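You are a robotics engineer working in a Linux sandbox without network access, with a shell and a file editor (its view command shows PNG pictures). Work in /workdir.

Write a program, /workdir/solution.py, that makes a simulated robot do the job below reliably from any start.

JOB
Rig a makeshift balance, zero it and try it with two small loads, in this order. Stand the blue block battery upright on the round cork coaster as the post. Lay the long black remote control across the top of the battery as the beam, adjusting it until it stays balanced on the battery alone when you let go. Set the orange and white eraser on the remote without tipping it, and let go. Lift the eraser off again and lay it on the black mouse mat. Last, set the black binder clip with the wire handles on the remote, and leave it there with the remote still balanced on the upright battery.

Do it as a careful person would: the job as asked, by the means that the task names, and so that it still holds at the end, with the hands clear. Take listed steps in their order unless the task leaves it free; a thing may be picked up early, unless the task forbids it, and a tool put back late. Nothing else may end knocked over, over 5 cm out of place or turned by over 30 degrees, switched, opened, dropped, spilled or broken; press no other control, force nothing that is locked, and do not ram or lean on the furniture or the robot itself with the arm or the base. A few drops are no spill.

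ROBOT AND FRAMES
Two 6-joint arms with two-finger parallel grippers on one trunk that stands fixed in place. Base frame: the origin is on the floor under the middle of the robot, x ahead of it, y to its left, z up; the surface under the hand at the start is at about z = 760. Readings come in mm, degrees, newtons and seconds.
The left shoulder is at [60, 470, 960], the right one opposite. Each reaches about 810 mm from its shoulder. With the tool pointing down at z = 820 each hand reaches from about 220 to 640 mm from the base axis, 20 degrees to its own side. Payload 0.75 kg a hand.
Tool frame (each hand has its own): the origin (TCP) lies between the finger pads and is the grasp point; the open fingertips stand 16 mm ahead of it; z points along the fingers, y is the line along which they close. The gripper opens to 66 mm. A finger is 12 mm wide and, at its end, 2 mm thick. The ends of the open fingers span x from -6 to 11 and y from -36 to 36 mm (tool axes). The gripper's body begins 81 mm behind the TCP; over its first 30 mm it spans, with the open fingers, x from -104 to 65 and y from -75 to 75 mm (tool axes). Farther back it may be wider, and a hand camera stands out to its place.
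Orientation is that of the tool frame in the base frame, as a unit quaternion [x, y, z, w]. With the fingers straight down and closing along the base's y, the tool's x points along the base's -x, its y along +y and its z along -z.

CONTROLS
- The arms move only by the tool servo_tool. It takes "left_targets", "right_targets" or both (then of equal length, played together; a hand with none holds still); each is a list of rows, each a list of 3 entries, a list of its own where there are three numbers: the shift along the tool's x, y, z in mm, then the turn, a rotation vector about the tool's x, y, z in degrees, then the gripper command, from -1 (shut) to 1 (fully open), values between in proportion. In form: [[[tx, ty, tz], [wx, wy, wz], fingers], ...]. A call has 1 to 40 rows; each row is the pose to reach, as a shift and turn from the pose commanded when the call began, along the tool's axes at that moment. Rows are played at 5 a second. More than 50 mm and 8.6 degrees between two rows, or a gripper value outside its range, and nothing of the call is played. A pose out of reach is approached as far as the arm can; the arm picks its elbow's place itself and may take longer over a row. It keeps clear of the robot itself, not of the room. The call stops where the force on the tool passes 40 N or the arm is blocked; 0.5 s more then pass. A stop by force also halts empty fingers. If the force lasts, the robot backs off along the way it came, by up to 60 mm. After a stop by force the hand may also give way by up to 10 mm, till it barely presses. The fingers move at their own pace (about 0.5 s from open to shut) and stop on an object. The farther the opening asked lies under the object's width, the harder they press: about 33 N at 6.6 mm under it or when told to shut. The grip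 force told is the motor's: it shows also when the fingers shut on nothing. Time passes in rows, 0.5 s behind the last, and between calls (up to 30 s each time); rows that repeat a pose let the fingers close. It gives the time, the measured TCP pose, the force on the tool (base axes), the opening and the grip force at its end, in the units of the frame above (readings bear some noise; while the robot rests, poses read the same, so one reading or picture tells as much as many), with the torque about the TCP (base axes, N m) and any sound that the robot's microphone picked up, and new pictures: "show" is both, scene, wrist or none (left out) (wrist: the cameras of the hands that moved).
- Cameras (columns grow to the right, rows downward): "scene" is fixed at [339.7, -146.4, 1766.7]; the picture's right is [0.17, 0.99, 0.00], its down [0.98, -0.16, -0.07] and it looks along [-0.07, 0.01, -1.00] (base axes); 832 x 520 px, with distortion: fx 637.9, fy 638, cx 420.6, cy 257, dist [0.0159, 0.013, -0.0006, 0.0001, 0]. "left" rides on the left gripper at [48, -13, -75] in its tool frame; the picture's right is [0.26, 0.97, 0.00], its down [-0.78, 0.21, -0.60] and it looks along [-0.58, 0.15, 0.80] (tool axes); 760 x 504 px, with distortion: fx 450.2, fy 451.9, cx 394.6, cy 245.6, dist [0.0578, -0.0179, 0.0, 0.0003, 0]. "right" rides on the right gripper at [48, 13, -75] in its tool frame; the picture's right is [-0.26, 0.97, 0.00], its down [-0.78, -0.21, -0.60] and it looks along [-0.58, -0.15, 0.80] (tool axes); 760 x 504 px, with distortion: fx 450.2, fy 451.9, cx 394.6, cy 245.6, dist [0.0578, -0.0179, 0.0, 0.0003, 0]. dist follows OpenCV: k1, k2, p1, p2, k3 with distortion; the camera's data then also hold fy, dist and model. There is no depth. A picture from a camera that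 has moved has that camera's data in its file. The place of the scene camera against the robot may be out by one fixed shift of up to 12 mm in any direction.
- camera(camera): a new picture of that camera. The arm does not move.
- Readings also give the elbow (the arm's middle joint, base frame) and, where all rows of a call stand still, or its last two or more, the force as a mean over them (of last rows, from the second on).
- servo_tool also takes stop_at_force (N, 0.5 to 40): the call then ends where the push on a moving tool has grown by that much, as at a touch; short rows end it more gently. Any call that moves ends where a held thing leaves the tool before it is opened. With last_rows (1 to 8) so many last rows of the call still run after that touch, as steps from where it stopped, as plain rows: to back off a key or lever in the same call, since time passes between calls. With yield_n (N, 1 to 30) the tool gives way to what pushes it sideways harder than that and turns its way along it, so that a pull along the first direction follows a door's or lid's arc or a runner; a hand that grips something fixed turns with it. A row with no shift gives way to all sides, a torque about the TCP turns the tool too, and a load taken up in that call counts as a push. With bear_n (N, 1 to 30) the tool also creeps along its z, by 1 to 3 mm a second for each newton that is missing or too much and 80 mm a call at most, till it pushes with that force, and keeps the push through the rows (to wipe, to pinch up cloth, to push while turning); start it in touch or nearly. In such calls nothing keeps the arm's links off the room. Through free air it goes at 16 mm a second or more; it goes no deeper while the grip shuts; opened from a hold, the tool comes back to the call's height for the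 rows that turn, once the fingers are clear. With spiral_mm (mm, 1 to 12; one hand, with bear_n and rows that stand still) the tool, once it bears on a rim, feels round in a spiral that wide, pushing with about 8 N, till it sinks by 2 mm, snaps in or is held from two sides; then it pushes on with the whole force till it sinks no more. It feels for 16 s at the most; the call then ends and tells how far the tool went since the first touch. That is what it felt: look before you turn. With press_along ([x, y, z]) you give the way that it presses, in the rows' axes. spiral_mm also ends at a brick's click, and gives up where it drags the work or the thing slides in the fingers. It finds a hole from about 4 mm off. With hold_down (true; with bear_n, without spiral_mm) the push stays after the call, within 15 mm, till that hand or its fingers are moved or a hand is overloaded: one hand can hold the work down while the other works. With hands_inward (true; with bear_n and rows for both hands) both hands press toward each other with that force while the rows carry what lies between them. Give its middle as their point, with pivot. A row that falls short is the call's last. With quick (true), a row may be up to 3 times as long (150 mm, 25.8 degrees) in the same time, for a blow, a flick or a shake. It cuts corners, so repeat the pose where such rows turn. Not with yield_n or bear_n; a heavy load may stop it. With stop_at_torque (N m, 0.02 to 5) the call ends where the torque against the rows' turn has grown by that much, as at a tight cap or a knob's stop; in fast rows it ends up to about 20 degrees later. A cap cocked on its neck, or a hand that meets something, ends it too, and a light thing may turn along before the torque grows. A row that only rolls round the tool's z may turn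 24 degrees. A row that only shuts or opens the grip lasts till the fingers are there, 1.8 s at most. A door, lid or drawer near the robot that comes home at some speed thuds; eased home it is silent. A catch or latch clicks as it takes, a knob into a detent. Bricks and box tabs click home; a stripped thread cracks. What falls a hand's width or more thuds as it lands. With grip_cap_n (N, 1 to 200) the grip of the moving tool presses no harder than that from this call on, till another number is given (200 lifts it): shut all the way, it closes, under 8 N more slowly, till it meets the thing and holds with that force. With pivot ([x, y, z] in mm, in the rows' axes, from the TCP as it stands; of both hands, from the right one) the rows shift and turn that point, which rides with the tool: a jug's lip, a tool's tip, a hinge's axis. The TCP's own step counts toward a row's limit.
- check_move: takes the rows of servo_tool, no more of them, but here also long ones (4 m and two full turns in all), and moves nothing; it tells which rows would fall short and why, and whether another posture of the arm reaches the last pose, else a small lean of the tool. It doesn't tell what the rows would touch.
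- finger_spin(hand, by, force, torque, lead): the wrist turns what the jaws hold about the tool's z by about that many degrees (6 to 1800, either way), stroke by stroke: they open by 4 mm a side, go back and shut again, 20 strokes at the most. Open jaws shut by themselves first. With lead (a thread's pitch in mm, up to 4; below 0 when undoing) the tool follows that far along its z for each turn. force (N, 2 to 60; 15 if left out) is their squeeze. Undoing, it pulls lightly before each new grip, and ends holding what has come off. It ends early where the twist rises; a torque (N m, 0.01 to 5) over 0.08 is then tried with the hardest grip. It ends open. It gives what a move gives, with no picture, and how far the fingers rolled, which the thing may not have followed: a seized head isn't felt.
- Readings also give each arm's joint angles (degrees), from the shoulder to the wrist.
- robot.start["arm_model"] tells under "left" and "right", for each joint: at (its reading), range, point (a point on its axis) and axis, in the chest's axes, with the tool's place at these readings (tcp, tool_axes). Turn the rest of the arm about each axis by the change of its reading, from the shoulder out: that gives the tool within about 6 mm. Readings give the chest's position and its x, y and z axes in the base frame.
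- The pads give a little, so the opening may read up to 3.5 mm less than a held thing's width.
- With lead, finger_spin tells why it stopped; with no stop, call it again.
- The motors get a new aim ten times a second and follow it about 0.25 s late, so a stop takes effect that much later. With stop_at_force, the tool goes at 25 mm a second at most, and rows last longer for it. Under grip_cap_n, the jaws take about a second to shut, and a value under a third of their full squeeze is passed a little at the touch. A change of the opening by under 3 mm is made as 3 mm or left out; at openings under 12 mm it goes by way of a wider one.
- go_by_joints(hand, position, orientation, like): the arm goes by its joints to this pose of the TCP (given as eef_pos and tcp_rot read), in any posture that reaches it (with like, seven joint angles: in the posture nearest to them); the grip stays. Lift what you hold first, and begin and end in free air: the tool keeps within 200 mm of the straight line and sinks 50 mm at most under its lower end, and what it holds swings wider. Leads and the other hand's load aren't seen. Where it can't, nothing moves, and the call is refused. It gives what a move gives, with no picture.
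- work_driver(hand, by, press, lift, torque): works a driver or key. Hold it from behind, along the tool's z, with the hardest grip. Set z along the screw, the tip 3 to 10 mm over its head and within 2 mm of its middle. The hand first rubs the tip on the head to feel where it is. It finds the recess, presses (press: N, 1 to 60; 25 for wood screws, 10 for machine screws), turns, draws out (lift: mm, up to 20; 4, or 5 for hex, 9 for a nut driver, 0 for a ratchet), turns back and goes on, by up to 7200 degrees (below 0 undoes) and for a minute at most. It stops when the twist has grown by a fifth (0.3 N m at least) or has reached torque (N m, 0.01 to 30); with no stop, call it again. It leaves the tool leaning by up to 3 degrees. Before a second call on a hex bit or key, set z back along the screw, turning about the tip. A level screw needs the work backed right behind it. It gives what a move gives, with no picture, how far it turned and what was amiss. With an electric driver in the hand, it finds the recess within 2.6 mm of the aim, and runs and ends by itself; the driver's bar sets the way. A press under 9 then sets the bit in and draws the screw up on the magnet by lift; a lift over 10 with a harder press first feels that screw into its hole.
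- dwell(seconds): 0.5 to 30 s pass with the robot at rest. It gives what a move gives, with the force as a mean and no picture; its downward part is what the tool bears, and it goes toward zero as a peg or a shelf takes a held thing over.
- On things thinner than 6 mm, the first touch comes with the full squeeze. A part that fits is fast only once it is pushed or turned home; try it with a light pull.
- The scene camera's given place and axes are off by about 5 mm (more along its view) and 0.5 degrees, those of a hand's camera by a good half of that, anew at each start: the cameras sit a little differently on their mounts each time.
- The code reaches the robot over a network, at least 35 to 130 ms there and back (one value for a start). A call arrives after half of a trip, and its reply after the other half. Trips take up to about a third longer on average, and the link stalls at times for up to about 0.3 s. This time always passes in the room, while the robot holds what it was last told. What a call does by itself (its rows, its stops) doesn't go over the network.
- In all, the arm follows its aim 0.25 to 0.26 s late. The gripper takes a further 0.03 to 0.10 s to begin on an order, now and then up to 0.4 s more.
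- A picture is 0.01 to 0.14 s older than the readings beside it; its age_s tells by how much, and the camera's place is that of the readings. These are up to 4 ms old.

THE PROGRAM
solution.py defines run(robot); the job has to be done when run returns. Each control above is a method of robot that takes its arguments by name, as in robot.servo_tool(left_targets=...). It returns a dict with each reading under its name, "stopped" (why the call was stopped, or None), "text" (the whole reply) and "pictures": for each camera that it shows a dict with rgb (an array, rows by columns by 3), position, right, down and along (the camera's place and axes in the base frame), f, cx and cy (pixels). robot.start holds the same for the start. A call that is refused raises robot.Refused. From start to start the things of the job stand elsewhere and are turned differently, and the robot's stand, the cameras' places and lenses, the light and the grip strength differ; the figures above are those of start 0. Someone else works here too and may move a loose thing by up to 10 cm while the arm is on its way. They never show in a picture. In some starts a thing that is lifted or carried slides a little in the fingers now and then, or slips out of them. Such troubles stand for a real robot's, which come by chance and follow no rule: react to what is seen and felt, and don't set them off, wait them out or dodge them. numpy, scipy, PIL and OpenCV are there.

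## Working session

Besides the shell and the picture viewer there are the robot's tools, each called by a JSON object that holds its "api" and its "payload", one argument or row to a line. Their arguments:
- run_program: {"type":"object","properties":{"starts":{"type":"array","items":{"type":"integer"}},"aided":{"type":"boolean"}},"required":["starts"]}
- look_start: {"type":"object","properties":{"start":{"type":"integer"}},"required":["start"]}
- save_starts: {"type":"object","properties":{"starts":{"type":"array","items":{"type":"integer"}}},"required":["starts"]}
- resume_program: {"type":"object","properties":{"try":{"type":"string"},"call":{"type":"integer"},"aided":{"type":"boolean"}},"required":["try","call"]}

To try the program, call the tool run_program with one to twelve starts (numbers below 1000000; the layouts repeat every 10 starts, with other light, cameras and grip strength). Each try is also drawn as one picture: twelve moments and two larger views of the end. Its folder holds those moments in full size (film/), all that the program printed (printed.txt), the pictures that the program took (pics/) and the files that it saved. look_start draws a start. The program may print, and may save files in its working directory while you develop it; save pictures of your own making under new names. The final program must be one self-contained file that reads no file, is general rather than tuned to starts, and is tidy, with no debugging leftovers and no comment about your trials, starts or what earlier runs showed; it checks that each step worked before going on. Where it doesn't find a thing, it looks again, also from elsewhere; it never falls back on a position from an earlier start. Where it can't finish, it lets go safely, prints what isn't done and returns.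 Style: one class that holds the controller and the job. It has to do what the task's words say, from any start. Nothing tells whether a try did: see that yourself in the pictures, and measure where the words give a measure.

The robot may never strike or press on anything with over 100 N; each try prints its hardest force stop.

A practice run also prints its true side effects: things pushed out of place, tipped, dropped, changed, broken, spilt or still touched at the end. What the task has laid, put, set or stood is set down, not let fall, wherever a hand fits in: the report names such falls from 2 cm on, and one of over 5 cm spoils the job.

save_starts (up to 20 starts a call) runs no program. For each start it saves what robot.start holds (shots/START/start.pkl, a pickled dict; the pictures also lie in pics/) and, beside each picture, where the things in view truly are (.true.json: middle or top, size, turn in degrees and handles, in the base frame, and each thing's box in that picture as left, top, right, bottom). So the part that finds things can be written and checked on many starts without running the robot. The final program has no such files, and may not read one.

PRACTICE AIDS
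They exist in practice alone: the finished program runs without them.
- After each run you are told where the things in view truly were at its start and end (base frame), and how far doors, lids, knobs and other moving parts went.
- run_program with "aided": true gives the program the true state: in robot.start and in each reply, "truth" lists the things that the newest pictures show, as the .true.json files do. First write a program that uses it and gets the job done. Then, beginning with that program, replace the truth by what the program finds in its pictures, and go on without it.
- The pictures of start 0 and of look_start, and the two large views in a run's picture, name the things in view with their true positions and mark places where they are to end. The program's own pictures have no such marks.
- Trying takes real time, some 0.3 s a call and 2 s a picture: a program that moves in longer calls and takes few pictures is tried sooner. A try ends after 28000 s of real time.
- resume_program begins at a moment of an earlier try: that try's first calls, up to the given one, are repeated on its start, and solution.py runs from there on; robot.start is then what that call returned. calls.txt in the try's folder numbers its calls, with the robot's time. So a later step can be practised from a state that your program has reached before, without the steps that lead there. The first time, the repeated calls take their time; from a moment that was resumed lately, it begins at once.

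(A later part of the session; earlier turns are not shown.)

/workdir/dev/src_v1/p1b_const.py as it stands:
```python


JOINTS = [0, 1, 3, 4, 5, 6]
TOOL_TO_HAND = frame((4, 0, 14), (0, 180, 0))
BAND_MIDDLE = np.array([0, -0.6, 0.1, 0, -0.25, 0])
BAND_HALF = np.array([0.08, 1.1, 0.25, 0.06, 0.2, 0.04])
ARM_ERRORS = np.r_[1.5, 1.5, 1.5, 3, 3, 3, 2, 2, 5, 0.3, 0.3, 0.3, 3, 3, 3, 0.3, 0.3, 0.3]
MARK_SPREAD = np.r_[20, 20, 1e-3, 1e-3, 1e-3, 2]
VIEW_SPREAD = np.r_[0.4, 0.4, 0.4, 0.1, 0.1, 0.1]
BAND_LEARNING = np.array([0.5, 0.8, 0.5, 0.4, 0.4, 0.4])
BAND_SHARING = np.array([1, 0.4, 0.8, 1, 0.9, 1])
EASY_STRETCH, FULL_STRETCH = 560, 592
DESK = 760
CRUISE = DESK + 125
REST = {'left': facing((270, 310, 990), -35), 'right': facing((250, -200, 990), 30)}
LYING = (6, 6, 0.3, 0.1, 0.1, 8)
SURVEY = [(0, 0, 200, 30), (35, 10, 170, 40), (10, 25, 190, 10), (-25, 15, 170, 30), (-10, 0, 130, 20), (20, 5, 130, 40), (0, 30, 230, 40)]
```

```bash
cd /workdir && cat src/p1_helpers.py src/p1b_const.py
```

```text
"""Rig a balance from a battery and a remote control, and try it with two loads.

Lengths are in mm and angles in degrees. Poses are 4 x 4 matrices. A thing's frame lies in
the middle of its underside, with z up and y along the way the fingers close on it. A hand's
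frame lies between the fingertips, with x the way its camera looks and z up the fingers.
"""
from itertools import product
from types import SimpleNamespace as Record

import cv2
import numpy as np
from numpy.linalg import inv, norm
from scipy.ndimage import gaussian_filter1d
from scipy.spatial import ConvexHull
from scipy.spatial.transform import Rotation

RAD = np.pi / 180


# ---------------------------------------------------------------- poses

def frame(shift=(0, 0, 0), turn=(0, 0, 0)):
    pose = np.eye(4)
    pose[:3, :3] = cv2.Rodrigues(np.array(turn, float) * RAD)[0]
    pose[:3, 3] = shift
    return pose


def small(change):
    """The pose that six numbers (shift, turn) stand for."""
    return frame(change[:3], change[3:])


def numbers(pose):
    return np.r_[pose[:3, 3], Rotation.from_matrix(pose[:3, :3]).as_rotvec(degrees=True)]


def from_axes(position, axes):
    pose = frame(position)
    left, _, right = np.linalg.svd(np.array(axes, float).T)
    pose[:3, :3] = left @ right
    return pose


def facing(position, heading, lean=0):
    """An upright pose with x along the heading; a lean tips a hand's fingers that way."""
    return frame(position, (0, 0, heading)) @ frame(turn=(0, -lean, 0))


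def raised(pose, height, back=0):
    return frame(place(facing((0, 0, 0), heading_of(pose)), (-back, 0, height))) @ pose


def heading_of(pose):
    return np.arctan2(-pose[0, 1], pose[1, 1]) / RAD


def tilt_of(pose):
    return np.arccos(np.clip(pose[2, 2], -1, 1)) / RAD


def wrap(angle, period=360):
    return (angle + period / 2) % period - period / 2


def place(pose, points):
    return np.asarray(points, float) @ pose[:3, :3].T + pose[:3, 3]


def adjoint(pose):
    """Turns small motions given in the pose's own axes into motions about the origin."""
    turn = pose[:3, :3]
    return np.block([[turn, np.cross(pose[:3, 3], turn.T).T * RAD], [np.zeros((3, 3)), turn]])


def unit(vectors):
    return vectors / (norm(vectors, axis=-1, keepdims=True) + 1e-12)


# ---------------------------------------------------------------- shapes

BRIGHT, DARK, BLUE, RED = (1, 0, 0), (-1, 0, 0), (-1, 0, 1), (1, -1.5, 0)
UP, DOWN = np.array([0, 0, 1.]), np.array([0, 0, -1.])


def edge_rows(start, end, one_side, other_side, spacing):
    """Samples of an edge: point, direction and the normals of the faces on both sides."""
    start, end = np.array(start, float), np.array(end, float)
    count = max(1, round(norm(end - start) / spacing))
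    return [(start + (end - start) * (k + 0.5) / count, unit(end - start), one_side, other_side)
            for k in range(count)]


def edge_set(rows, colour, rounding=0, width=0):
    """Edges with this colour on their inner side (None: any step), or wires of this width."""
    return Record(rows=np.array(rows), colour=colour, rounding=rounding, width=width)


def block(size, corner, rounding, spacing, colour):
    """The edges of a block with round upright corners and rounded edges."""
    radius = corner - rounding
    steps = np.linspace(0, 90, int(2 * np.sqrt(radius)) + 1)
    ring = [(sx * (size[0] / 2 - corner) + radius * np.cos((90 * k + step) * RAD),
             sy * (size[1] / 2 - corner) + radius * np.sin((90 * k + step) * RAD))
            for k, (sx, sy) in enumerate([(1, 1), (-1, 1), (-1, -1), (1, -1)]) for step in steps]
    corners = np.array([(x, y, z) for x, y in ring for z in (rounding, size[2] - rounding)])
    hull, rows = ConvexHull(corners), []
    faces = hull.equations[:, :3]
    for one, others in enumerate(hull.neighbors):
        for k, other in enumerate(others):
            if other > one and faces[one] @ faces[other] < 0.99999:
                ends = corners[np.delete(hull.simplices[one], k)]
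                rows += edge_rows(*ends, faces[one], faces[other], spacing)
    return edge_set(rows, colour, rounding)


def mirrored_rows(half, face=UP):
    """Samples of a line and of its mirror image, which show from the side that face points to."""
    lines = [np.array(half, float) * (1, side, 1) for side in (-1, 1)]
    return [row for line in lines for ends in zip(line, line[1:]) for row in edge_rows(*ends, face, DOWN, 1.2)]


def finger_lines(gap):
    """Each finger's outline as its camera sees it: near edge, tip and far edge."""
    return [np.array([(-15.5, side * (gap / 2 + 21), 50), (-5.2, side * gap / 2, 0),
                      (5.2, side * gap / 2, 0), (21.8, side * (gap / 2 + 4), 50)]) for side in (-1, 1)]


def finger_edges(gap):
    rows = [row for line in finger_lines(gap) for start, end in zip(line, line[1:])
            for row in edge_rows(start, end, (start + end) / 2 - line.mean(axis=0), np.zeros(3), 1)]
    return edge_set(rows, DARK)


def kind(name, size, edges, **more):
    """What is known of a thing.

    period: the turn after which it looks the same; labels: white print on its top;
    spots: points that have the colour tint, or round which the mat is bare;
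    enough: the share of its points that a picture has to bear out;
    top: its full height; room: how far from its middle another thing may stand on it;
    grip: how high it is held; force: how hard.
    """
    if not isinstance(edges, list):
        edges = [block(size, *edges)]
    points = np.vstack([each.rows[:, 0] + side * each.rounding for each in edges for side in (-1, 1)])
    return Record(**{**dict(name=name, size=np.array(size), edges=edges, box=(points.min(axis=0), points.max(axis=0)),
                            top=size[2], period=180, labels=[], tint=None, spots=[], enough=0.55), **more})


MAT = kind('mouse mat', (274, 320, 3), (22, 0, 5, DARK), room=(100, 125))
COASTER = kind('coaster', (100, 100, 6), (50, 0.4, 2.5, BRIGHT), period=1, enough=0.45, room=(24, 24))
BATTERY = kind('battery', (17.7, 26.6, 45.2), (2.8, 2, 1.2, BLUE), tint=BLUE, spots=[(0, 0, 23)],
               enough=0.7, top=48.5, room=(8, 13), grip=26, force=12)
REMOTE = kind('remote control', (175, 45.7, 15.7), (14, 5, 3, DARK), period=360, tint=RED, spots=[(70, 12, 17)],
              labels=[(3.5 + 16.8 * column, 12.2 * row, 17.4) for column in range(-2, 4) for row in (-1, 0, 1)
                      if column or not row],
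              top=17.4, room=(80, 18), grip=6.5, force=18)
ERASER = kind('eraser', (62, 22.3, 12), (1.6, 1.6, 1.5, None), tint=RED, spots=[(0, 0, 12)], grip=4.5, force=7)
CLIP = kind('binder clip', (22, 32.6, 14.5),
            [edge_set(mirrored_rows([(-8.8, 0, 14.5), (-8.8, 16.3, 14.5), (6.6, 16.3, 12.9), (6.6, 0, 12.9)])
                      + mirrored_rows([(-8.8, 16.3, 14.5), (-11.2, 16.3, 0), (-11.2, 0, 0)], (-1, 0, 0)), None),
             edge_set(mirrored_rows([(11.7, 9.4, 5.8), (14.1, 5.3, 5.6), (36.9, 6.6, 3), (40.1, 4.5, 2.7),
                                     (41, 0, 2.6)]), None, width=1.3)],
            spots=[(x, side * y, 3) for x, y in ((-22, 10), (-5, 27), (10, 25), (22, 16), (36, 15), (49, 5))
                   for side in (-1, 1)],
            period=360, enough=0.43, grip=5.5, force=10)


def distances(points, pose, box):
    """How far points lie from a box, which is given by its lowest and highest corner."""
    local = place(inv(pose), points)
    return norm(local - np.clip(local, *box), axis=-1)


def top_of(thing):
    return place(thing.pose, (0, 0, thing.top))


def rests_on(thing, support):
    offset = place(inv(support.pose), thing.pose[:3, 3]) - (0, 0, support.top)
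    return (abs(offset) < (*support.room, 4)).all() and tilt_of(thing.pose) < 15


def hand_balls(gap):
    """Balls that fill a hand: centre and radius."""
    fingers = [(x, gap / 2 + y, z, radius) for x, y, z, radius in
               ((0, 2, 4, 5), (1, 5, 18, 10), (3, 10, 45, 19), (5, 12, 75, 25))]
    half = np.array(fingers + [(-44, 13, 89, 20), (-30, 45, 120, 30), (20, 45, 120, 30), (78, 45, 120, 30)])
    return np.vstack([half, half * (1, -1, 1, 1)])


# ---------------------------------------------------------------- pictures

def project(view, points):
    """Pixels of points that are given in the camera's own axes."""
    x, y = (points[..., k] / np.maximum(points[..., 2], 1) for k in (0, 1))
    k1, k2, p1, p2, k3 = view.distortion
    r2 = np.minimum(x * x + y * y, 2)
    swell = 1 + r2 * (k1 + r2 * (k2 + r2 * k3))
    return np.stack([x * swell + 2 * p1 * x * y + p2 * (r2 + 2 * x * x),
                     y * swell + 2 * p2 * x * y + p1 * (r2 + 2 * y * y)], -1) * view.focal + view.centre


def sample(image, pixels):
    grid = pixels.astype(np.float32).reshape(len(pixels), -1, 2)
    return cv2.remap(image, grid, None, cv2.INTER_LINEAR).reshape(pixels.shape[:-1] + image.shape[2:])


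def all_free(image):
    return np.pad(np.ones(np.subtract(image.shape[:2], 4), np.float32), 2)


def without(view, pixels):
    """The view with the patch that these pixels span marked as hidden."""
    patch = cv2.fillConvexPoly(np.zeros_like(view.free), cv2.convexHull(np.int32(pixels)), 1)
    return Record(**dict(vars(view), free=view.free * (1 - cv2.dilate(patch, np.ones((9, 9))))))


def in_sight(view, pixels):
    return sample(view.free, pixels) > 0.99


def silhouette(edges, eye):
    """The points of the edges that show from the eye, and their outward normals."""
    points, along, one, other = edges.rows.transpose(1, 0, 2)
    sight = eye - points
    shows = (one * sight).sum(1) * (other * sight).sum(1) <= 0
    normals = unit(np.cross(along, sight))
    normals *= np.where((normals * (one + other)).sum(1) < 0, -1, 1)[:, None]
    return (points + edges.rounding * normals)[shows], normals[shows]


def motion_slopes(points, slopes):
    return np.c_[slopes, np.cross(points, slopes) * RAD]


NO_MATCH = (np.zeros(0), np.zeros((0, 6)), 0)


def match_edges(view, edges, pose, reach):
    """Looks for edges within reach pixels of where the pose puts them.

    Gives the misses in pixels, how they change with the pose, and the number of points in sight.
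    """
    eye = inv(pose) @ view.pose
    points, normals = silhouette(edges, eye[:3, 3])
    local = place(inv(eye), points)
    pixels = project(view, local)
    if not len(points) or not (seen := (local[:, 2] > 30) & in_sight(view, pixels)).any():
        return NO_MATCH
    points, normals, scale = points[seen], normals[seen], view.focal[0] / local[seen, 2]
    across = normals @ eye[:3, :2]
    steps = np.arange(-reach - 3, reach + 3.1, 0.5)
    outward = unit(across)[:, None]
    lines = pixels[seen, None] + steps[:, None] * outward
    strips = sum(sample(view.rgb, lines + k * outward[..., ::-1] * (1, -1)) for k in (-1, 0, 1)) / 3
    blur = max(2, 0.8 * edges.width * scale.mean())
    if edges.width:
        strength = norm(gaussian_filter1d(strips, blur, axis=1, order=2, mode='nearest'), axis=2) * blur ** 2 / 1.7
    else:
        fall = -2 * gaussian_filter1d(strips, blur, axis=1, order=1, mode='nearest')
        strength = fall @ np.array(edges.colour) if edges.colour else 1.7 * norm(fall, axis=2)
    strength *= in_sight(view, lines + 3 * outward) & in_sight(view, lines - 3 * outward)
    best = (strength * (1 - 0.5 * (steps / reach) ** 2))[:, 6:-6].argmax(axis=1) + 6
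    before, peak, after = (strength[np.arange(len(best)), best + k] for k in (-1, 0, 1))
    found = (peak > 4) & (np.minimum(before, after) > 0) & (before + after < 2 * peak)
    miss = steps[best] + np.clip(0.25 * (after - before) / np.maximum(2 * peak - before - after, 1e-6), -1, 1)
    slopes = normals * (scale / norm(across, axis=1))[:, None]
    return miss[found] * 2 / blur, motion_slopes(points, slopes)[found] * 2 / blur, len(points)


def match_labels(view, labels, pose):
    """Looks for white labels in the picture seen as a plan. Gives what match_edges gives, but in mm."""
    eye, labels = inv(pose) @ view.pose, np.array(labels)
    low, high = labels.min(axis=0) - 10, labels.max(axis=0) + 10
    grid = np.dstack(np.meshgrid(np.arange(low[0], high[0], 0.4), np.arange(low[1], high[1], 0.4), labels[0, 2]))
    pixels = project(view, place(inv(eye), grid))
    ink = cv2.morphologyEx(sample(view.rgb, pixels).min(axis=2), cv2.MORPH_TOPHAT, np.ones((9, 9)))
    ink = cv2.GaussianBlur(ink, (0, 0), 4)
    peaks = grid[(ink == cv2.dilate(ink, np.ones((17, 17)))) & (ink > 2)]
    labels = labels[in_sight(view, project(view, place(inv(eye), labels)))]
    if not len(peaks) or not len(labels):
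        return NO_MATCH[:2] + (6 * len(labels),)
    shifts = peaks[norm(labels[:, None] - peaks, axis=2).argmin(axis=1)] - labels
    sight = unit(labels - eye[:3, 3])
    sideways = unit(np.cross(sight, eye[:3, 0]))
    normals = 1.5 * np.vstack([sideways, np.cross(sight, sideways)] * 3)
    return (normals * np.tile(shifts, (6, 1))).sum(1), motion_slopes(np.tile(labels, (6, 1)), normals), len(normals)


def match(view, thing, pose, reach):
    cues = [match_edges(view, edges, pose, reach) for edges in thing.edges]
    return cues + [match_labels(view, thing.labels, pose)] if thing.labels else cues


def robust_step(miss, slopes, scale, drift, spread):
    """The change of parameters that explains most misses and keeps the drift within its spread."""
    step = np.zeros(len(drift))
    for _ in range(4):
        weighted = slopes.T / (scale ** 2 + (miss - slopes @ step) ** 2)
        step = np.linalg.solve(weighted @ slopes + np.diag(spread ** -2.), weighted @ miss - drift / spread ** 2)
    return step


def share(view, thing, pose):
    """The share of a thing's points that the picture shows where this pose puts them."""
    return np.mean([(abs(miss) < 1.2).sum() / max(count, 40) for miss, _, count in match(view, thing, pose, 4)])


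def fit(view, thing, start, spread, reaches=(12, 7, 4, 3)):
    """Draws a pose onto the picture. Gives the share of points that match, and the pose."""
    pose = start
    for reach in reaches:
        misses, slopes, _ = zip(*match(view, thing, pose, reach))
        drift = numbers(inv(start) @ pose)
        pose = pose @ small(robust_step(np.concatenate(misses), np.vstack(slopes), reach / 5, drift, np.array(spread)))
    return share(view, thing, pose), pose


def best_fit(view, thing, starts, spread):
    return max((fit(view, thing, start, spread) for start in starts), key=lambda pair: pair[0])


def search(view, thing, centre, radius):
    """For each heading, the level pose near centre that best fits the picture seen as a plan.

    Gives pairs of score and pose, the best first.
    """
    colour, level = thing.edges[0].colour, thing.size[2] / 2
    span = max(norm(edges.rows[:, 0, :2], axis=1).max() + edges.rounding for edges in thing.edges)
    cell = max(1.0, np.sqrt(span) / 4.5)
    eye = view.pose[:3, 3] - centre
    rim, room = int((1.2 * span + 2 * level * norm(eye[:2]) / eye[2]) / cell) + 4, int(radius / cell)
    axis = np.arange(-rim - room, rim + room + 1) * cell
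    pixels = project(view, place(inv(view.pose), np.dstack(np.meshgrid(axis, axis, level, indexing='ij')) + centre))
    layer = view.rgb @ np.array(colour or BRIGHT, np.float32)
    layer = cv2.GaussianBlur(layer, (0, 0), 0.4 * cell * view.focal[0] / norm(eye))
    plan = cv2.GaussianBlur(sample(layer, pixels), (0, 0), 0.9 if colour else 0.5)
    valid = cv2.erode(sample(view.free, pixels), np.ones((5, 5))) > 0.99
    rise = (cv2.Sobel(plan, cv2.CV_32F, 0, 1) + 1j * cv2.Sobel(plan, cv2.CV_32F, 1, 0)) * valid
    field = -rise / np.hypot(abs(rise), 40) if colour else rise ** 2 / (abs(rise) ** 2 + 12 ** 2)
    if thing.tint:
        tinted = np.clip((sample(view.rgb, pixels) @ np.array(thing.tint, np.float32) - 10) / 25, 0, 1)
        sign = cv2.dilate(tinted, np.ones((3, 3)))
    else:
        sign = (1 - abs(field)) * valid
    field = cv2.GaussianBlur(np.dstack([field.real, field.imag, sign]).astype(np.float32), (0, 0), 0.7)
    found = []
    for heading in np.arange(0, thing.period, 2 * cell / span / RAD):
        turn = facing((0, 0, 0), heading)
        outlines = [silhouette(edges, eye @ turn[:3, :3]) for edges in thing.edges]
        points, normals = (place(turn, np.vstack(part)) for part in zip(*outlines))
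        angles = np.arctan2(normals[:, 1], normals[:, 0]) * (1 if colour else 2)
        weights = np.c_[np.cos(angles), np.sin(angles), 0 * angles] / len(points)
        if thing.spots:
            points = np.vstack([points, place(turn, thing.spots)])
            weights = np.vstack([0.7 * weights] + [(0, 0, 0.3 / len(thing.spots))] * len(thing.spots))
        points = eye + (points - eye) * ((level - eye[2]) / (points[:, 2] - eye[2]))[:, None]
        cells = np.clip(np.rint(points[:, :2] / cell).astype(int), -rim, rim) + rim
        template = np.zeros((2 * rim + 1, 2 * rim + 1, 3), np.float32)
        np.add.at(template, tuple(cells.T), weights)
        _, score, _, (column, row) = cv2.minMaxLoc(cv2.matchTemplate(field, template, cv2.TM_CCORR))
        found.append((score, facing(centre + cell * np.array([row - room, column - room, 0]), heading)))
    return sorted(found, key=lambda pair: -pair[0])



# ---------------------------------------------------------------- the robot and the room

JOINTS = [0, 1, 3, 4, 5, 6]  # the other joint is always at zero
TOOL_TO_HAND = frame((4, 0, 14), (0, 180, 0))
EASY_STRETCH, FULL_STRETCH = 560, 592  # from the shoulder to the wrist

# Friction holds each joint anywhere within a band round its aim: the band's middle and half
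# width, how much of a miss corrects its leading edge, and how much of that the other edge.
BAND_MIDDLE = np.array([0, -0.6, 0.1, 0, -0.25, 0])
BAND_HALF = np.array([0.08, 1.1, 0.25, 0.06, 0.2, 0.04])
BAND_LEARNING = np.array([0.5, 0.8, 0.5, 0.4, 0.4, 0.4])
BAND_SHARING = np.array([1, 0.4, 0.8, 1, 0.9, 1])

# How far a fit may go: for an arm (joint zeros, base, camera mount), the mat and the coaster,
# one picture's camera, a thing at rest, a thing fast in the fingers and one that slides in them.
ARM_SPREAD = np.r_[1.5, 1.5, 1.5, 3, 3, 3, 2, 2, 5, 0.3, 0.3, 0.3, 3, 3, 3, 0.3, 0.3, 0.3]
MARK_SPREAD = np.r_[20, 20, 1e-3, 1e-3, 1e-3, 2]
VIEW_SPREAD = np.r_[0.4, 0.4, 0.4, 0.1, 0.1, 0.1]
LYING = (6, 6, 0.2, 0.05, 0.05, 12)
FAST = (0.4, 0.3, 0.4, 0.2, 0.3, 0.3)
SLIDING = (5, 0.3, 5, 0.3, 10, 0.5)

DESK = 760
DESK_MIDDLE = np.array([420, 0, DESK])
COMPUTER = (-96, -600, 0), (400, -188, 600)  # the case beside the mat, in the mat's frame
CRUISE, HOVER = DESK + 125, 18
REST = {'left': facing((270, 310, 990), -35), 'right': facing((250, -200, 990), 30)}

# The views of the coaster from which an arm is calibrated: swing, lean, distance, shift toward the mat.
SURVEY = [(0, 0, 200, 30), (35, 10, 170, 40), (10, 25, 190, 10), (-25, 15, 170, 30),
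          (-10, 0, 130, 20), (20, 5, 130, 40), (0, 30, 230, 40)]

# A clip's handles reach past the remote's edge, so it is set down a little back and nose first.
CLIP_SEAT = frame((-5, 0, -0.3), (0, 4.5, 0))

STEPS = ['look the desk over', 'stand the battery on the coaster', 'balance the remote on the battery',
         'set the eraser on the remote', 'lay the eraser on the mouse mat', 'set the binder clip on the remote']
TRIES = 22


class BalanceJob:
    """Drives both arms, reads the cameras and does the job.

    A step that goes wrong raises RuntimeError. The hands are then cleared, and the job goes on
    from the first step whose result no longer shows.
    """

    def __init__(self, robot):
        self.robot = robot
        self.arms = self.left, self.right = [self.new_arm(name, robot.start) for name in ('left', 'right')]
        self.things = [Record(**vars(each), pose=None) for each in (MAT, COASTER, BATTERY, REMOTE, ERASER, CLIP)]
        self.mat, self.coaster, self.battery, self.remote, self.eraser, self.clip = self.things
        self.survey_views = []
        self.calibrated = self.eraser_tried = False
```

```bash
cd /workdir && cat src/p2_ctl.py src/p3_move.py
```

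```text
    # ------------------------------------------------------------ arm model

    def new_arm(self, name, start):
        model, chest = start['arm_model'][name], np.array(start['chest position'])
        points = np.array(model['point'])[JOINTS] + chest
        arm = Record(name=name, points=points, axes=unit(np.array(model['axis'], float)[JOINTS]),
                     zero=np.array(model['at'])[JOINTS], shoulder=points[1],
                     home=from_axes(model['tcp'] + chest, model['tool_axes']),
                     errors=np.zeros(len(ARM_SPREAD)), opening=66, load=None, hold=None,
                     lead={side: BAND_MIDDLE + side * BAND_HALF for side in (-1, 1)})
        self.take_readings(arm, start)
        arm.command, arm.aim = arm.tool, arm.q
        arm.mount = inv(arm.tool) @ self.camera_as_given(start['pictures'][name])
        arm.fingers = inv(arm.mount) @ TOOL_TO_HAND
        return arm

    def take_readings(self, arm, reply):
        axes = Rotation.from_quat(reply[arm.name + '_tcp_rot']).as_matrix().T
        arm.tool = from_axes(reply[arm.name + '_eef_pos'], axes)
        arm.q = self.solve(arm, arm.tool, np.array(reply[arm.name + '_joint angles'])[JOINTS])
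        arm.gap = reply[arm.name + '_finger_gap']
        if arm.load:
            arm.load.pose = self.hand(arm) @ arm.hold

    @staticmethod
    def chain(arm, q):
        """The tool's pose at these joint angles, and how each joint moves it."""
        pose, motions = np.eye(4), []
        for point, axis, angle in zip(arm.points, arm.axes, q - arm.zero):
            turned = pose[:3, :3] @ axis
            motions.append(np.r_[np.cross(place(pose, point), turned) * RAD, turned])
            pose = pose @ frame(point, axis * angle) @ frame(-point)
        return pose @ arm.home, np.array(motions).T

    def solve(self, arm, tool, q):
        """The joint angles near q that bring the tool to a pose."""
        for _ in range(30):
            pose, motions = self.chain(arm, q)
            miss = numbers(inv(pose) @ tool)
            if norm(miss) < 1e-3:
                break
            slopes = np.linalg.solve(adjoint(pose), motions)
            step = np.linalg.solve(slopes.T @ slopes + 1e-4 * np.eye(6), slopes.T @ miss)
            q = q + step / max(1, abs(step).max() / 15)
        return q

    @staticmethod
    def base_of(arm):
        return frame(arm.shoulder) @ small(arm.errors[6:12]) @ frame(-arm.shoulder)

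    def camera_at(self, arm, q):
        """Where the hand's camera truly is, and how that changes with the arm's errors."""
        tool, motions = self.chain(arm, q + arm.errors[:6])
        camera = self.base_of(arm) @ tool @ arm.mount @ small(arm.errors[12:])
        return camera, np.c_[motions, adjoint(frame(arm.shoulder)), adjoint(camera)]

    def hand(self, arm):
        return self.camera_at(arm, arm.q)[0] @ arm.fingers

    def joints_for(self, arm, hand, near):
        tool = inv(self.base_of(arm)) @ hand @ inv(arm.mount @ small(arm.errors[12:]) @ arm.fingers)
        return self.solve(arm, tool, near + arm.errors[:6]) - arm.errors[:6]

    # ------------------------------------------------------------ pictures

    @staticmethod
    def camera_as_given(picture):
        return from_axes(picture['position'], [picture[axis] for axis in ('right', 'down', 'along')])

    def look(self, arm=None):
        """A new view from a hand's camera, or else from the scene camera."""
        name = arm.name if arm else 'scene'
        return self.view_of(self.robot.camera(camera=name)['pictures'][name], arm)

    def view_of(self, picture, arm):
        rgb = picture['rgb'].astype(np.float32)
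        view = Record(rgb=rgb, free=all_free(rgb), arm=arm, pose=self.camera_as_given(picture),
                      focal=np.array([picture['f'], picture['fy']]), distortion=picture['dist'],
                      centre=np.array([picture['cx'], picture['cy']]))
        if arm:
            view.q, view.pose = arm.q, self.camera_at(arm, arm.q)[0]
            for line in finger_lines(arm.gap):
                near, corner, other, far = project(view, place(arm.fingers, line))
                ends = [tip + 1000 * unit(end - tip) for tip, end in ((corner, near), (other, far))]
                view = without(view, [corner, other, *ends, sum(ends) - corner])
        return view

    # ------------------------------------------------------------ calibration

    def survey(self):
        """Finds the things, and learns where each hand truly is from views of the mat and the coaster."""
        self.survey_views = []
        for arm in (None, self.right, self.left):
            view = self.look(arm)
            _, self.mat.pose = search(view, self.mat, DESK_MIDDLE, 300)[0]
            score, self.coaster.pose = search(view, self.coaster, top_of(self.mat), 180)[0]
            if score > 0.6:
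                break
        else:
            raise RuntimeError('the mouse mat and the coaster were not found')
        self.mat.pose = facing(self.mat.pose[:3, 3], wrap(heading_of(self.mat.pose), 180))
        self.remote.pose = search(view, self.remote, DESK_MIDDLE, 300)[0][1]
        for thing in (self.battery, self.eraser, self.clip):
            thing.pose = search(view, thing, top_of(self.mat), 160)[0][1]
        for arm, side in ((self.left, -1), (self.right, 1)):
            point, views = self.coaster.pose[:3, 3], []
            inward = unit(top_of(self.mat) - point)
            for swing, lean, distance, shift in SURVEY:
                heading = self.outward(arm, point) + side * swing
                self.travel(arm, self.vantage(arm, point + shift * inward, heading, lean, distance))
                views.append(self.look(arm))
                self.add_survey_view(views[-1])
            if sum(view.arm is arm for view in self.survey_views) < 5:
                raise RuntimeError(f'the views of the {arm.name} hand do not agree')
            self.fit_fingers(arm, views)
            self.rest(arm)
        self.calibrated = True

    def add_survey_view(self, view):
        """Calibrates with one more view, and leaves it out again if it does not fit."""
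        before = view.arm.errors, self.mat.pose, self.coaster.pose
        view.slack = np.zeros(6)
        if not any(other.arm is view.arm for other in self.survey_views):
            shift = self.coaster.pose - search(view, self.coaster, self.coaster.pose[:3, 3], 80)[0][1]
            view.slack[:3] = shift[:3, 3] @ view.pose[:3, :3]
        self.survey_views.append(view)
        for reach in (30, 20, 12, 6, 3, 3):
            self.calibrate(reach)
        if min(share(view, mark, mark.pose) for mark in (self.mat, self.coaster)) < 0.4:
            self.survey_views.pop()
            view.arm.errors, self.mat.pose, self.coaster.pose = before

    def calibrate(self, newest_reach):
        """One step of fitting both arms' errors, the mat and the coaster to all survey views."""
        views, marks, size = self.survey_views, (self.mat, self.coaster), len(ARM_SPREAD)
        spread = np.r_[ARM_SPREAD, ARM_SPREAD, MARK_SPREAD, MARK_SPREAD, np.tile(VIEW_SPREAD, len(views))]
        misses, scales, rows = [], [], []
        for index, view in enumerate(views):
            camera, motions = self.camera_at(view.arm, view.q)
            view.pose = camera @ small(view.slack)
            reach = newest_reach if view is views[-1] else 4
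            for k, mark in enumerate(marks):
                miss, slopes, _ = match_edges(view, mark.edges[0], mark.pose, reach)
                by_camera = -slopes @ inv(adjoint(mark.pose))
                row = np.zeros((len(miss), len(spread)))
                row[:, size * (view.arm is self.right):][:, :size] = by_camera @ motions
                row[:, 2 * size + 6 * k:][:, :6] = slopes
                row[:, 2 * size + 12 + 6 * index:][:, :6] = by_camera @ adjoint(view.pose)
                misses.extend(miss)
                scales.extend([reach / 6] * len(miss))
                rows.append(row)
        drift = np.concatenate([arm.errors for arm in self.arms] + [np.zeros(12)] + [view.slack for view in views])
        step = robust_step(np.array(misses), np.vstack(rows), np.array(scales), drift, spread)
        for arm, change in zip(self.arms, step[:2 * size].reshape(2, -1)):
            arm.errors = arm.errors + change
        changes = step[2 * size:].reshape(-1, 6)
        for mark, change in zip(marks, changes):
            mark.pose = mark.pose @ small(change)
        for view, change in zip(views, changes[2:]):
            view.slack = view.slack + change

    @staticmethod
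    def fit_fingers(arm, views):
        """Finds the fingers in the camera's frame: they alone stay dark in all its pictures."""
        rgb = np.max([view.rgb for view in views], axis=0)
        view = Record(**dict(vars(views[0]), rgb=rgb, free=all_free(rgb), pose=np.eye(4)))
        fingers = Record(edges=[finger_edges(arm.gap)], labels=[])
        matched, pose = fit(view, fingers, arm.fingers, (4, 4, 4, 0.3, 0.3, 0.3), (35, 25, 15, 8, 4, 3))
        if matched < 0.35:
            raise RuntimeError(f'the {arm.name} fingers were not found')
        arm.fingers = pose

    # ------------------------------------------------------------ choosing poses

    @staticmethod
    def outward(arm, position):
        away = position - arm.shoulder
        return np.arctan2(away[1], away[0]) / RAD

    @staticmethod
    def wrist(arm, hand):
        return place(hand @ inv(arm.home @ TOOL_TO_HAND), arm.points[4])

    def stretch(self, arm, hand):
        return norm(self.wrist(arm, hand) - arm.shoulder)

    def strain(self, arm, hand, load=None):
        """Zero for an easy pose of the hand. It grows with a long reach, a twist and things in the way."""
        balls = hand_balls(load.size[1] + 14 if load else 66)
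        centres, radii = place(hand, balls[:, :3]), balls[:, 3]
        forearm = np.linspace(self.wrist(arm, hand), arm.shoulder, 20)
        margins = [EASY_STRETCH - self.stretch(arm, hand),
                   90 - abs(wrap(heading_of(hand) - self.outward(arm, hand[:3, 3]))),
                   distances(forearm, self.mat.pose, COMPUTER).min() - 55,
                   min(distances(centres, self.mat.pose, COMPUTER) - radii) - 20]
        margins += [3 * min(distances(centres, thing.pose, thing.box) - radii)
                    for thing in self.things[2:] if thing is not load]
        return (np.minimum(margins, 0) ** 2).sum()

    def vantage(self, arm, point, heading, lean, distance):
        """An easy pose of the hand, near this heading and lean, from which a point shows between the fingertips."""
        back = frame(distance * unit(inv(arm.fingers)[:3, 3]))
        choices = [(facing(point, heading + swing, lean + more) @ back, abs(swing) + more)
                   for swing, more in product(range(-60, 61, 15), range(0, 46 - lean, 5))]
        return min(choices, key=lambda choice: self.strain(arm, choice[0]) + choice[1])[0]

    def plan(self, arm, thing, targets):
        """The hand's pose on a thing, and the target for that thing, that strain the arm least."""
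        def cost(choice):
            grip, target = choice
            return abs(tilt_of(grip) - 15) + sum(self.strain(arm, pose @ grip, thing) for pose in (thing.pose, target))
        grips = [facing((0, 0, thing.grip), turn, lean) for turn, lean in product((0, 180), range(0, 46, 3))]
        return min(product(grips, targets), key=cost)

    # ------------------------------------------------------------ motion

    def play(self, arm, aims, **options):
        """Plays joint aims as rows of the tool."""
        for first in range(0, len(aims), 40):
            part = aims[first:first + 40]
            poses = [self.chain(arm, aim)[0] for aim in part]
            changes = [numbers(inv(arm.command) @ pose).tolist() for pose in poses]
            rows = [[change[:3], change[3:], arm.opening / 33 - 1] for change in changes]
            reply = self.robot.servo_tool(**{arm.name + '_targets': rows}, **options)
            for each in self.arms:
                self.take_readings(each, reply)
            if reply['stopped']:
                arm.command, arm.aim = arm.tool, arm.q
                raise RuntimeError(reply['stopped'])
            arm.command, arm.aim = poses[-1], part[-1]

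    def way_to(self, arm, goal, pace):
        """Joint angles along the straight line to a pose. The hand turns by way of facing outward."""
        start, outward = self.hand(arm), self.outward(arm, goal[:3, 3])
        shift = (goal - start)[:3, 3]
        swing = wrap(heading_of(goal) - outward) - wrap(heading_of(start) - outward)
        turn = numbers(inv(start) @ frame(turn=(0, 0, -swing)) @ goal)[3:]
        count = int(1.6 * max(norm(shift), 4 * (abs(swing) + norm(turn))) / pace) + 1
        path = [arm.q]
        for part in (1 - np.cos(np.linspace(0, np.pi, count + 1)[1:])) / 2:
            moved = frame(start[:3, 3] + shift * part, (0, 0, swing * part)) @ frame(-start[:3, 3]) @ start
            path.append(self.joints_for(arm, moved @ frame(turn=turn * part), path[-1]))

    def move(self, arm, goal, pace):
        """Goes straight to a pose of the hand.

        While a joint moves, its aim leads by the edge of its friction band. At the end the aim
        returns to the band's middle, and the miss teaches where that edge lies.
        """
        if self.stretch(arm, goal) > FULL_STRETCH:
            raise RuntimeError(f'the {arm.name} arm cannot reach far enough')
        path = self.way_to(arm, goal, pace)
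        moving, rising = np.ptp(path, axis=0) > 0.03, np.diff(path, axis=0) > 0
        leads = np.where(moving, np.where(rising, arm.lead[1], arm.lead[-1]), arm.aim - arm.q)
        middle = (arm.lead[1] + arm.lead[-1]) / 2
        aims = [arm.q + middle + 0.8 * (leads[0] - middle), *(path[1:] + leads)]
        self.play(arm, aims + [aims[-1]] * 2 + [path[-1] + np.where(moving, middle, leads[-1])])
        short = (path[-1] - arm.q) * moving * BAND_LEARNING
        for side in (-1, 1):
            lead = arm.lead[side] + short * np.where(rising[-1] == (side > 0), 1, BAND_SHARING)
            arm.lead[side] = np.clip(lead, BAND_MIDDLE - BAND_HALF - 1, BAND_MIDDLE + BAND_HALF + 1)

    def travel(self, arm, goal):
        """Goes to a pose of the hand: up first and down last, and with an empty hand over all things."""
        start, pace = self.hand(arm), 10 if arm.load else 22
        height = max(start[2, 3], goal[2, 3]) if arm.load else CRUISE
        if norm((goal - start)[:2, 3]) > 25:
            if start[2, 3] < height - 5:
                self.move(arm, raised(start, height - start[2, 3]), pace)
            if goal[2, 3] < height - 5:
                self.move(arm, raised(goal, height - goal[2, 3]), pace)
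        self.move(arm, goal, pace)

    def rest(self, arm):
        arm.opening = 66
        if norm((self.hand(arm) - REST[arm.name])[:3, 3]) > 20:
            self.travel(arm, REST[arm.name])

    def miss(self, arm, goal):
        """How far the hand is from a pose: ahead, sideways and upward."""
        return (self.hand(arm) - goal)[:3, 3] @ facing((0, 0, 0), heading_of(goal))[:3, :3]

    def settle(self, arm, goal, tolerance):
        """Corrects the hand's pose until it is within the tolerance."""
        for _ in range(15):
            if norm(numbers(inv(goal) @ self.hand(arm))[3:]) < 0.7 and (abs(self.miss(arm, goal)) < tolerance).all():
                return
            self.move(arm, goal, 6)
            if norm(self.miss(arm, goal)) > 10:
                raise RuntimeError(f'something holds the {arm.name} hand up')

    def set_fingers(self, arm, opening, **options):
        arm.opening = opening
        self.play(arm, [arm.aim] * 7, **options)

    def shoulder_way(self, arm):
        """How the fingertips shift for each degree that the shoulder lets the arm down."""
        motion = self.chain(arm, arm.q)[1][:, 1]
        return motion[:3] + np.cross(motion[3:] * RAD, self.hand(arm)[:3, 3])

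    def lower_to_touch(self, arm, goal):
        """Lets the shoulder down by a millimetre at a time until the load stands, then eases off."""
        shoulder = np.eye(6)[1]
        aim = arm.aim + shoulder * (arm.q + arm.lead[1] - 0.25 - arm.aim)
        heights = [self.miss(arm, goal)[2]]
        while heights[-1] > -8:
            aim = aim - shoulder / self.shoulder_way(arm)[2]
            self.play(arm, [aim])
            heights.append(self.miss(arm, goal)[2])
            patience = 5 if heights[-1] < 1.2 else 11
            if len(heights) >= patience and heights[-patience] - heights[-1] < 0.7:
                break
        self.play(arm, [aim - 0.9 * shoulder] * 2)
```

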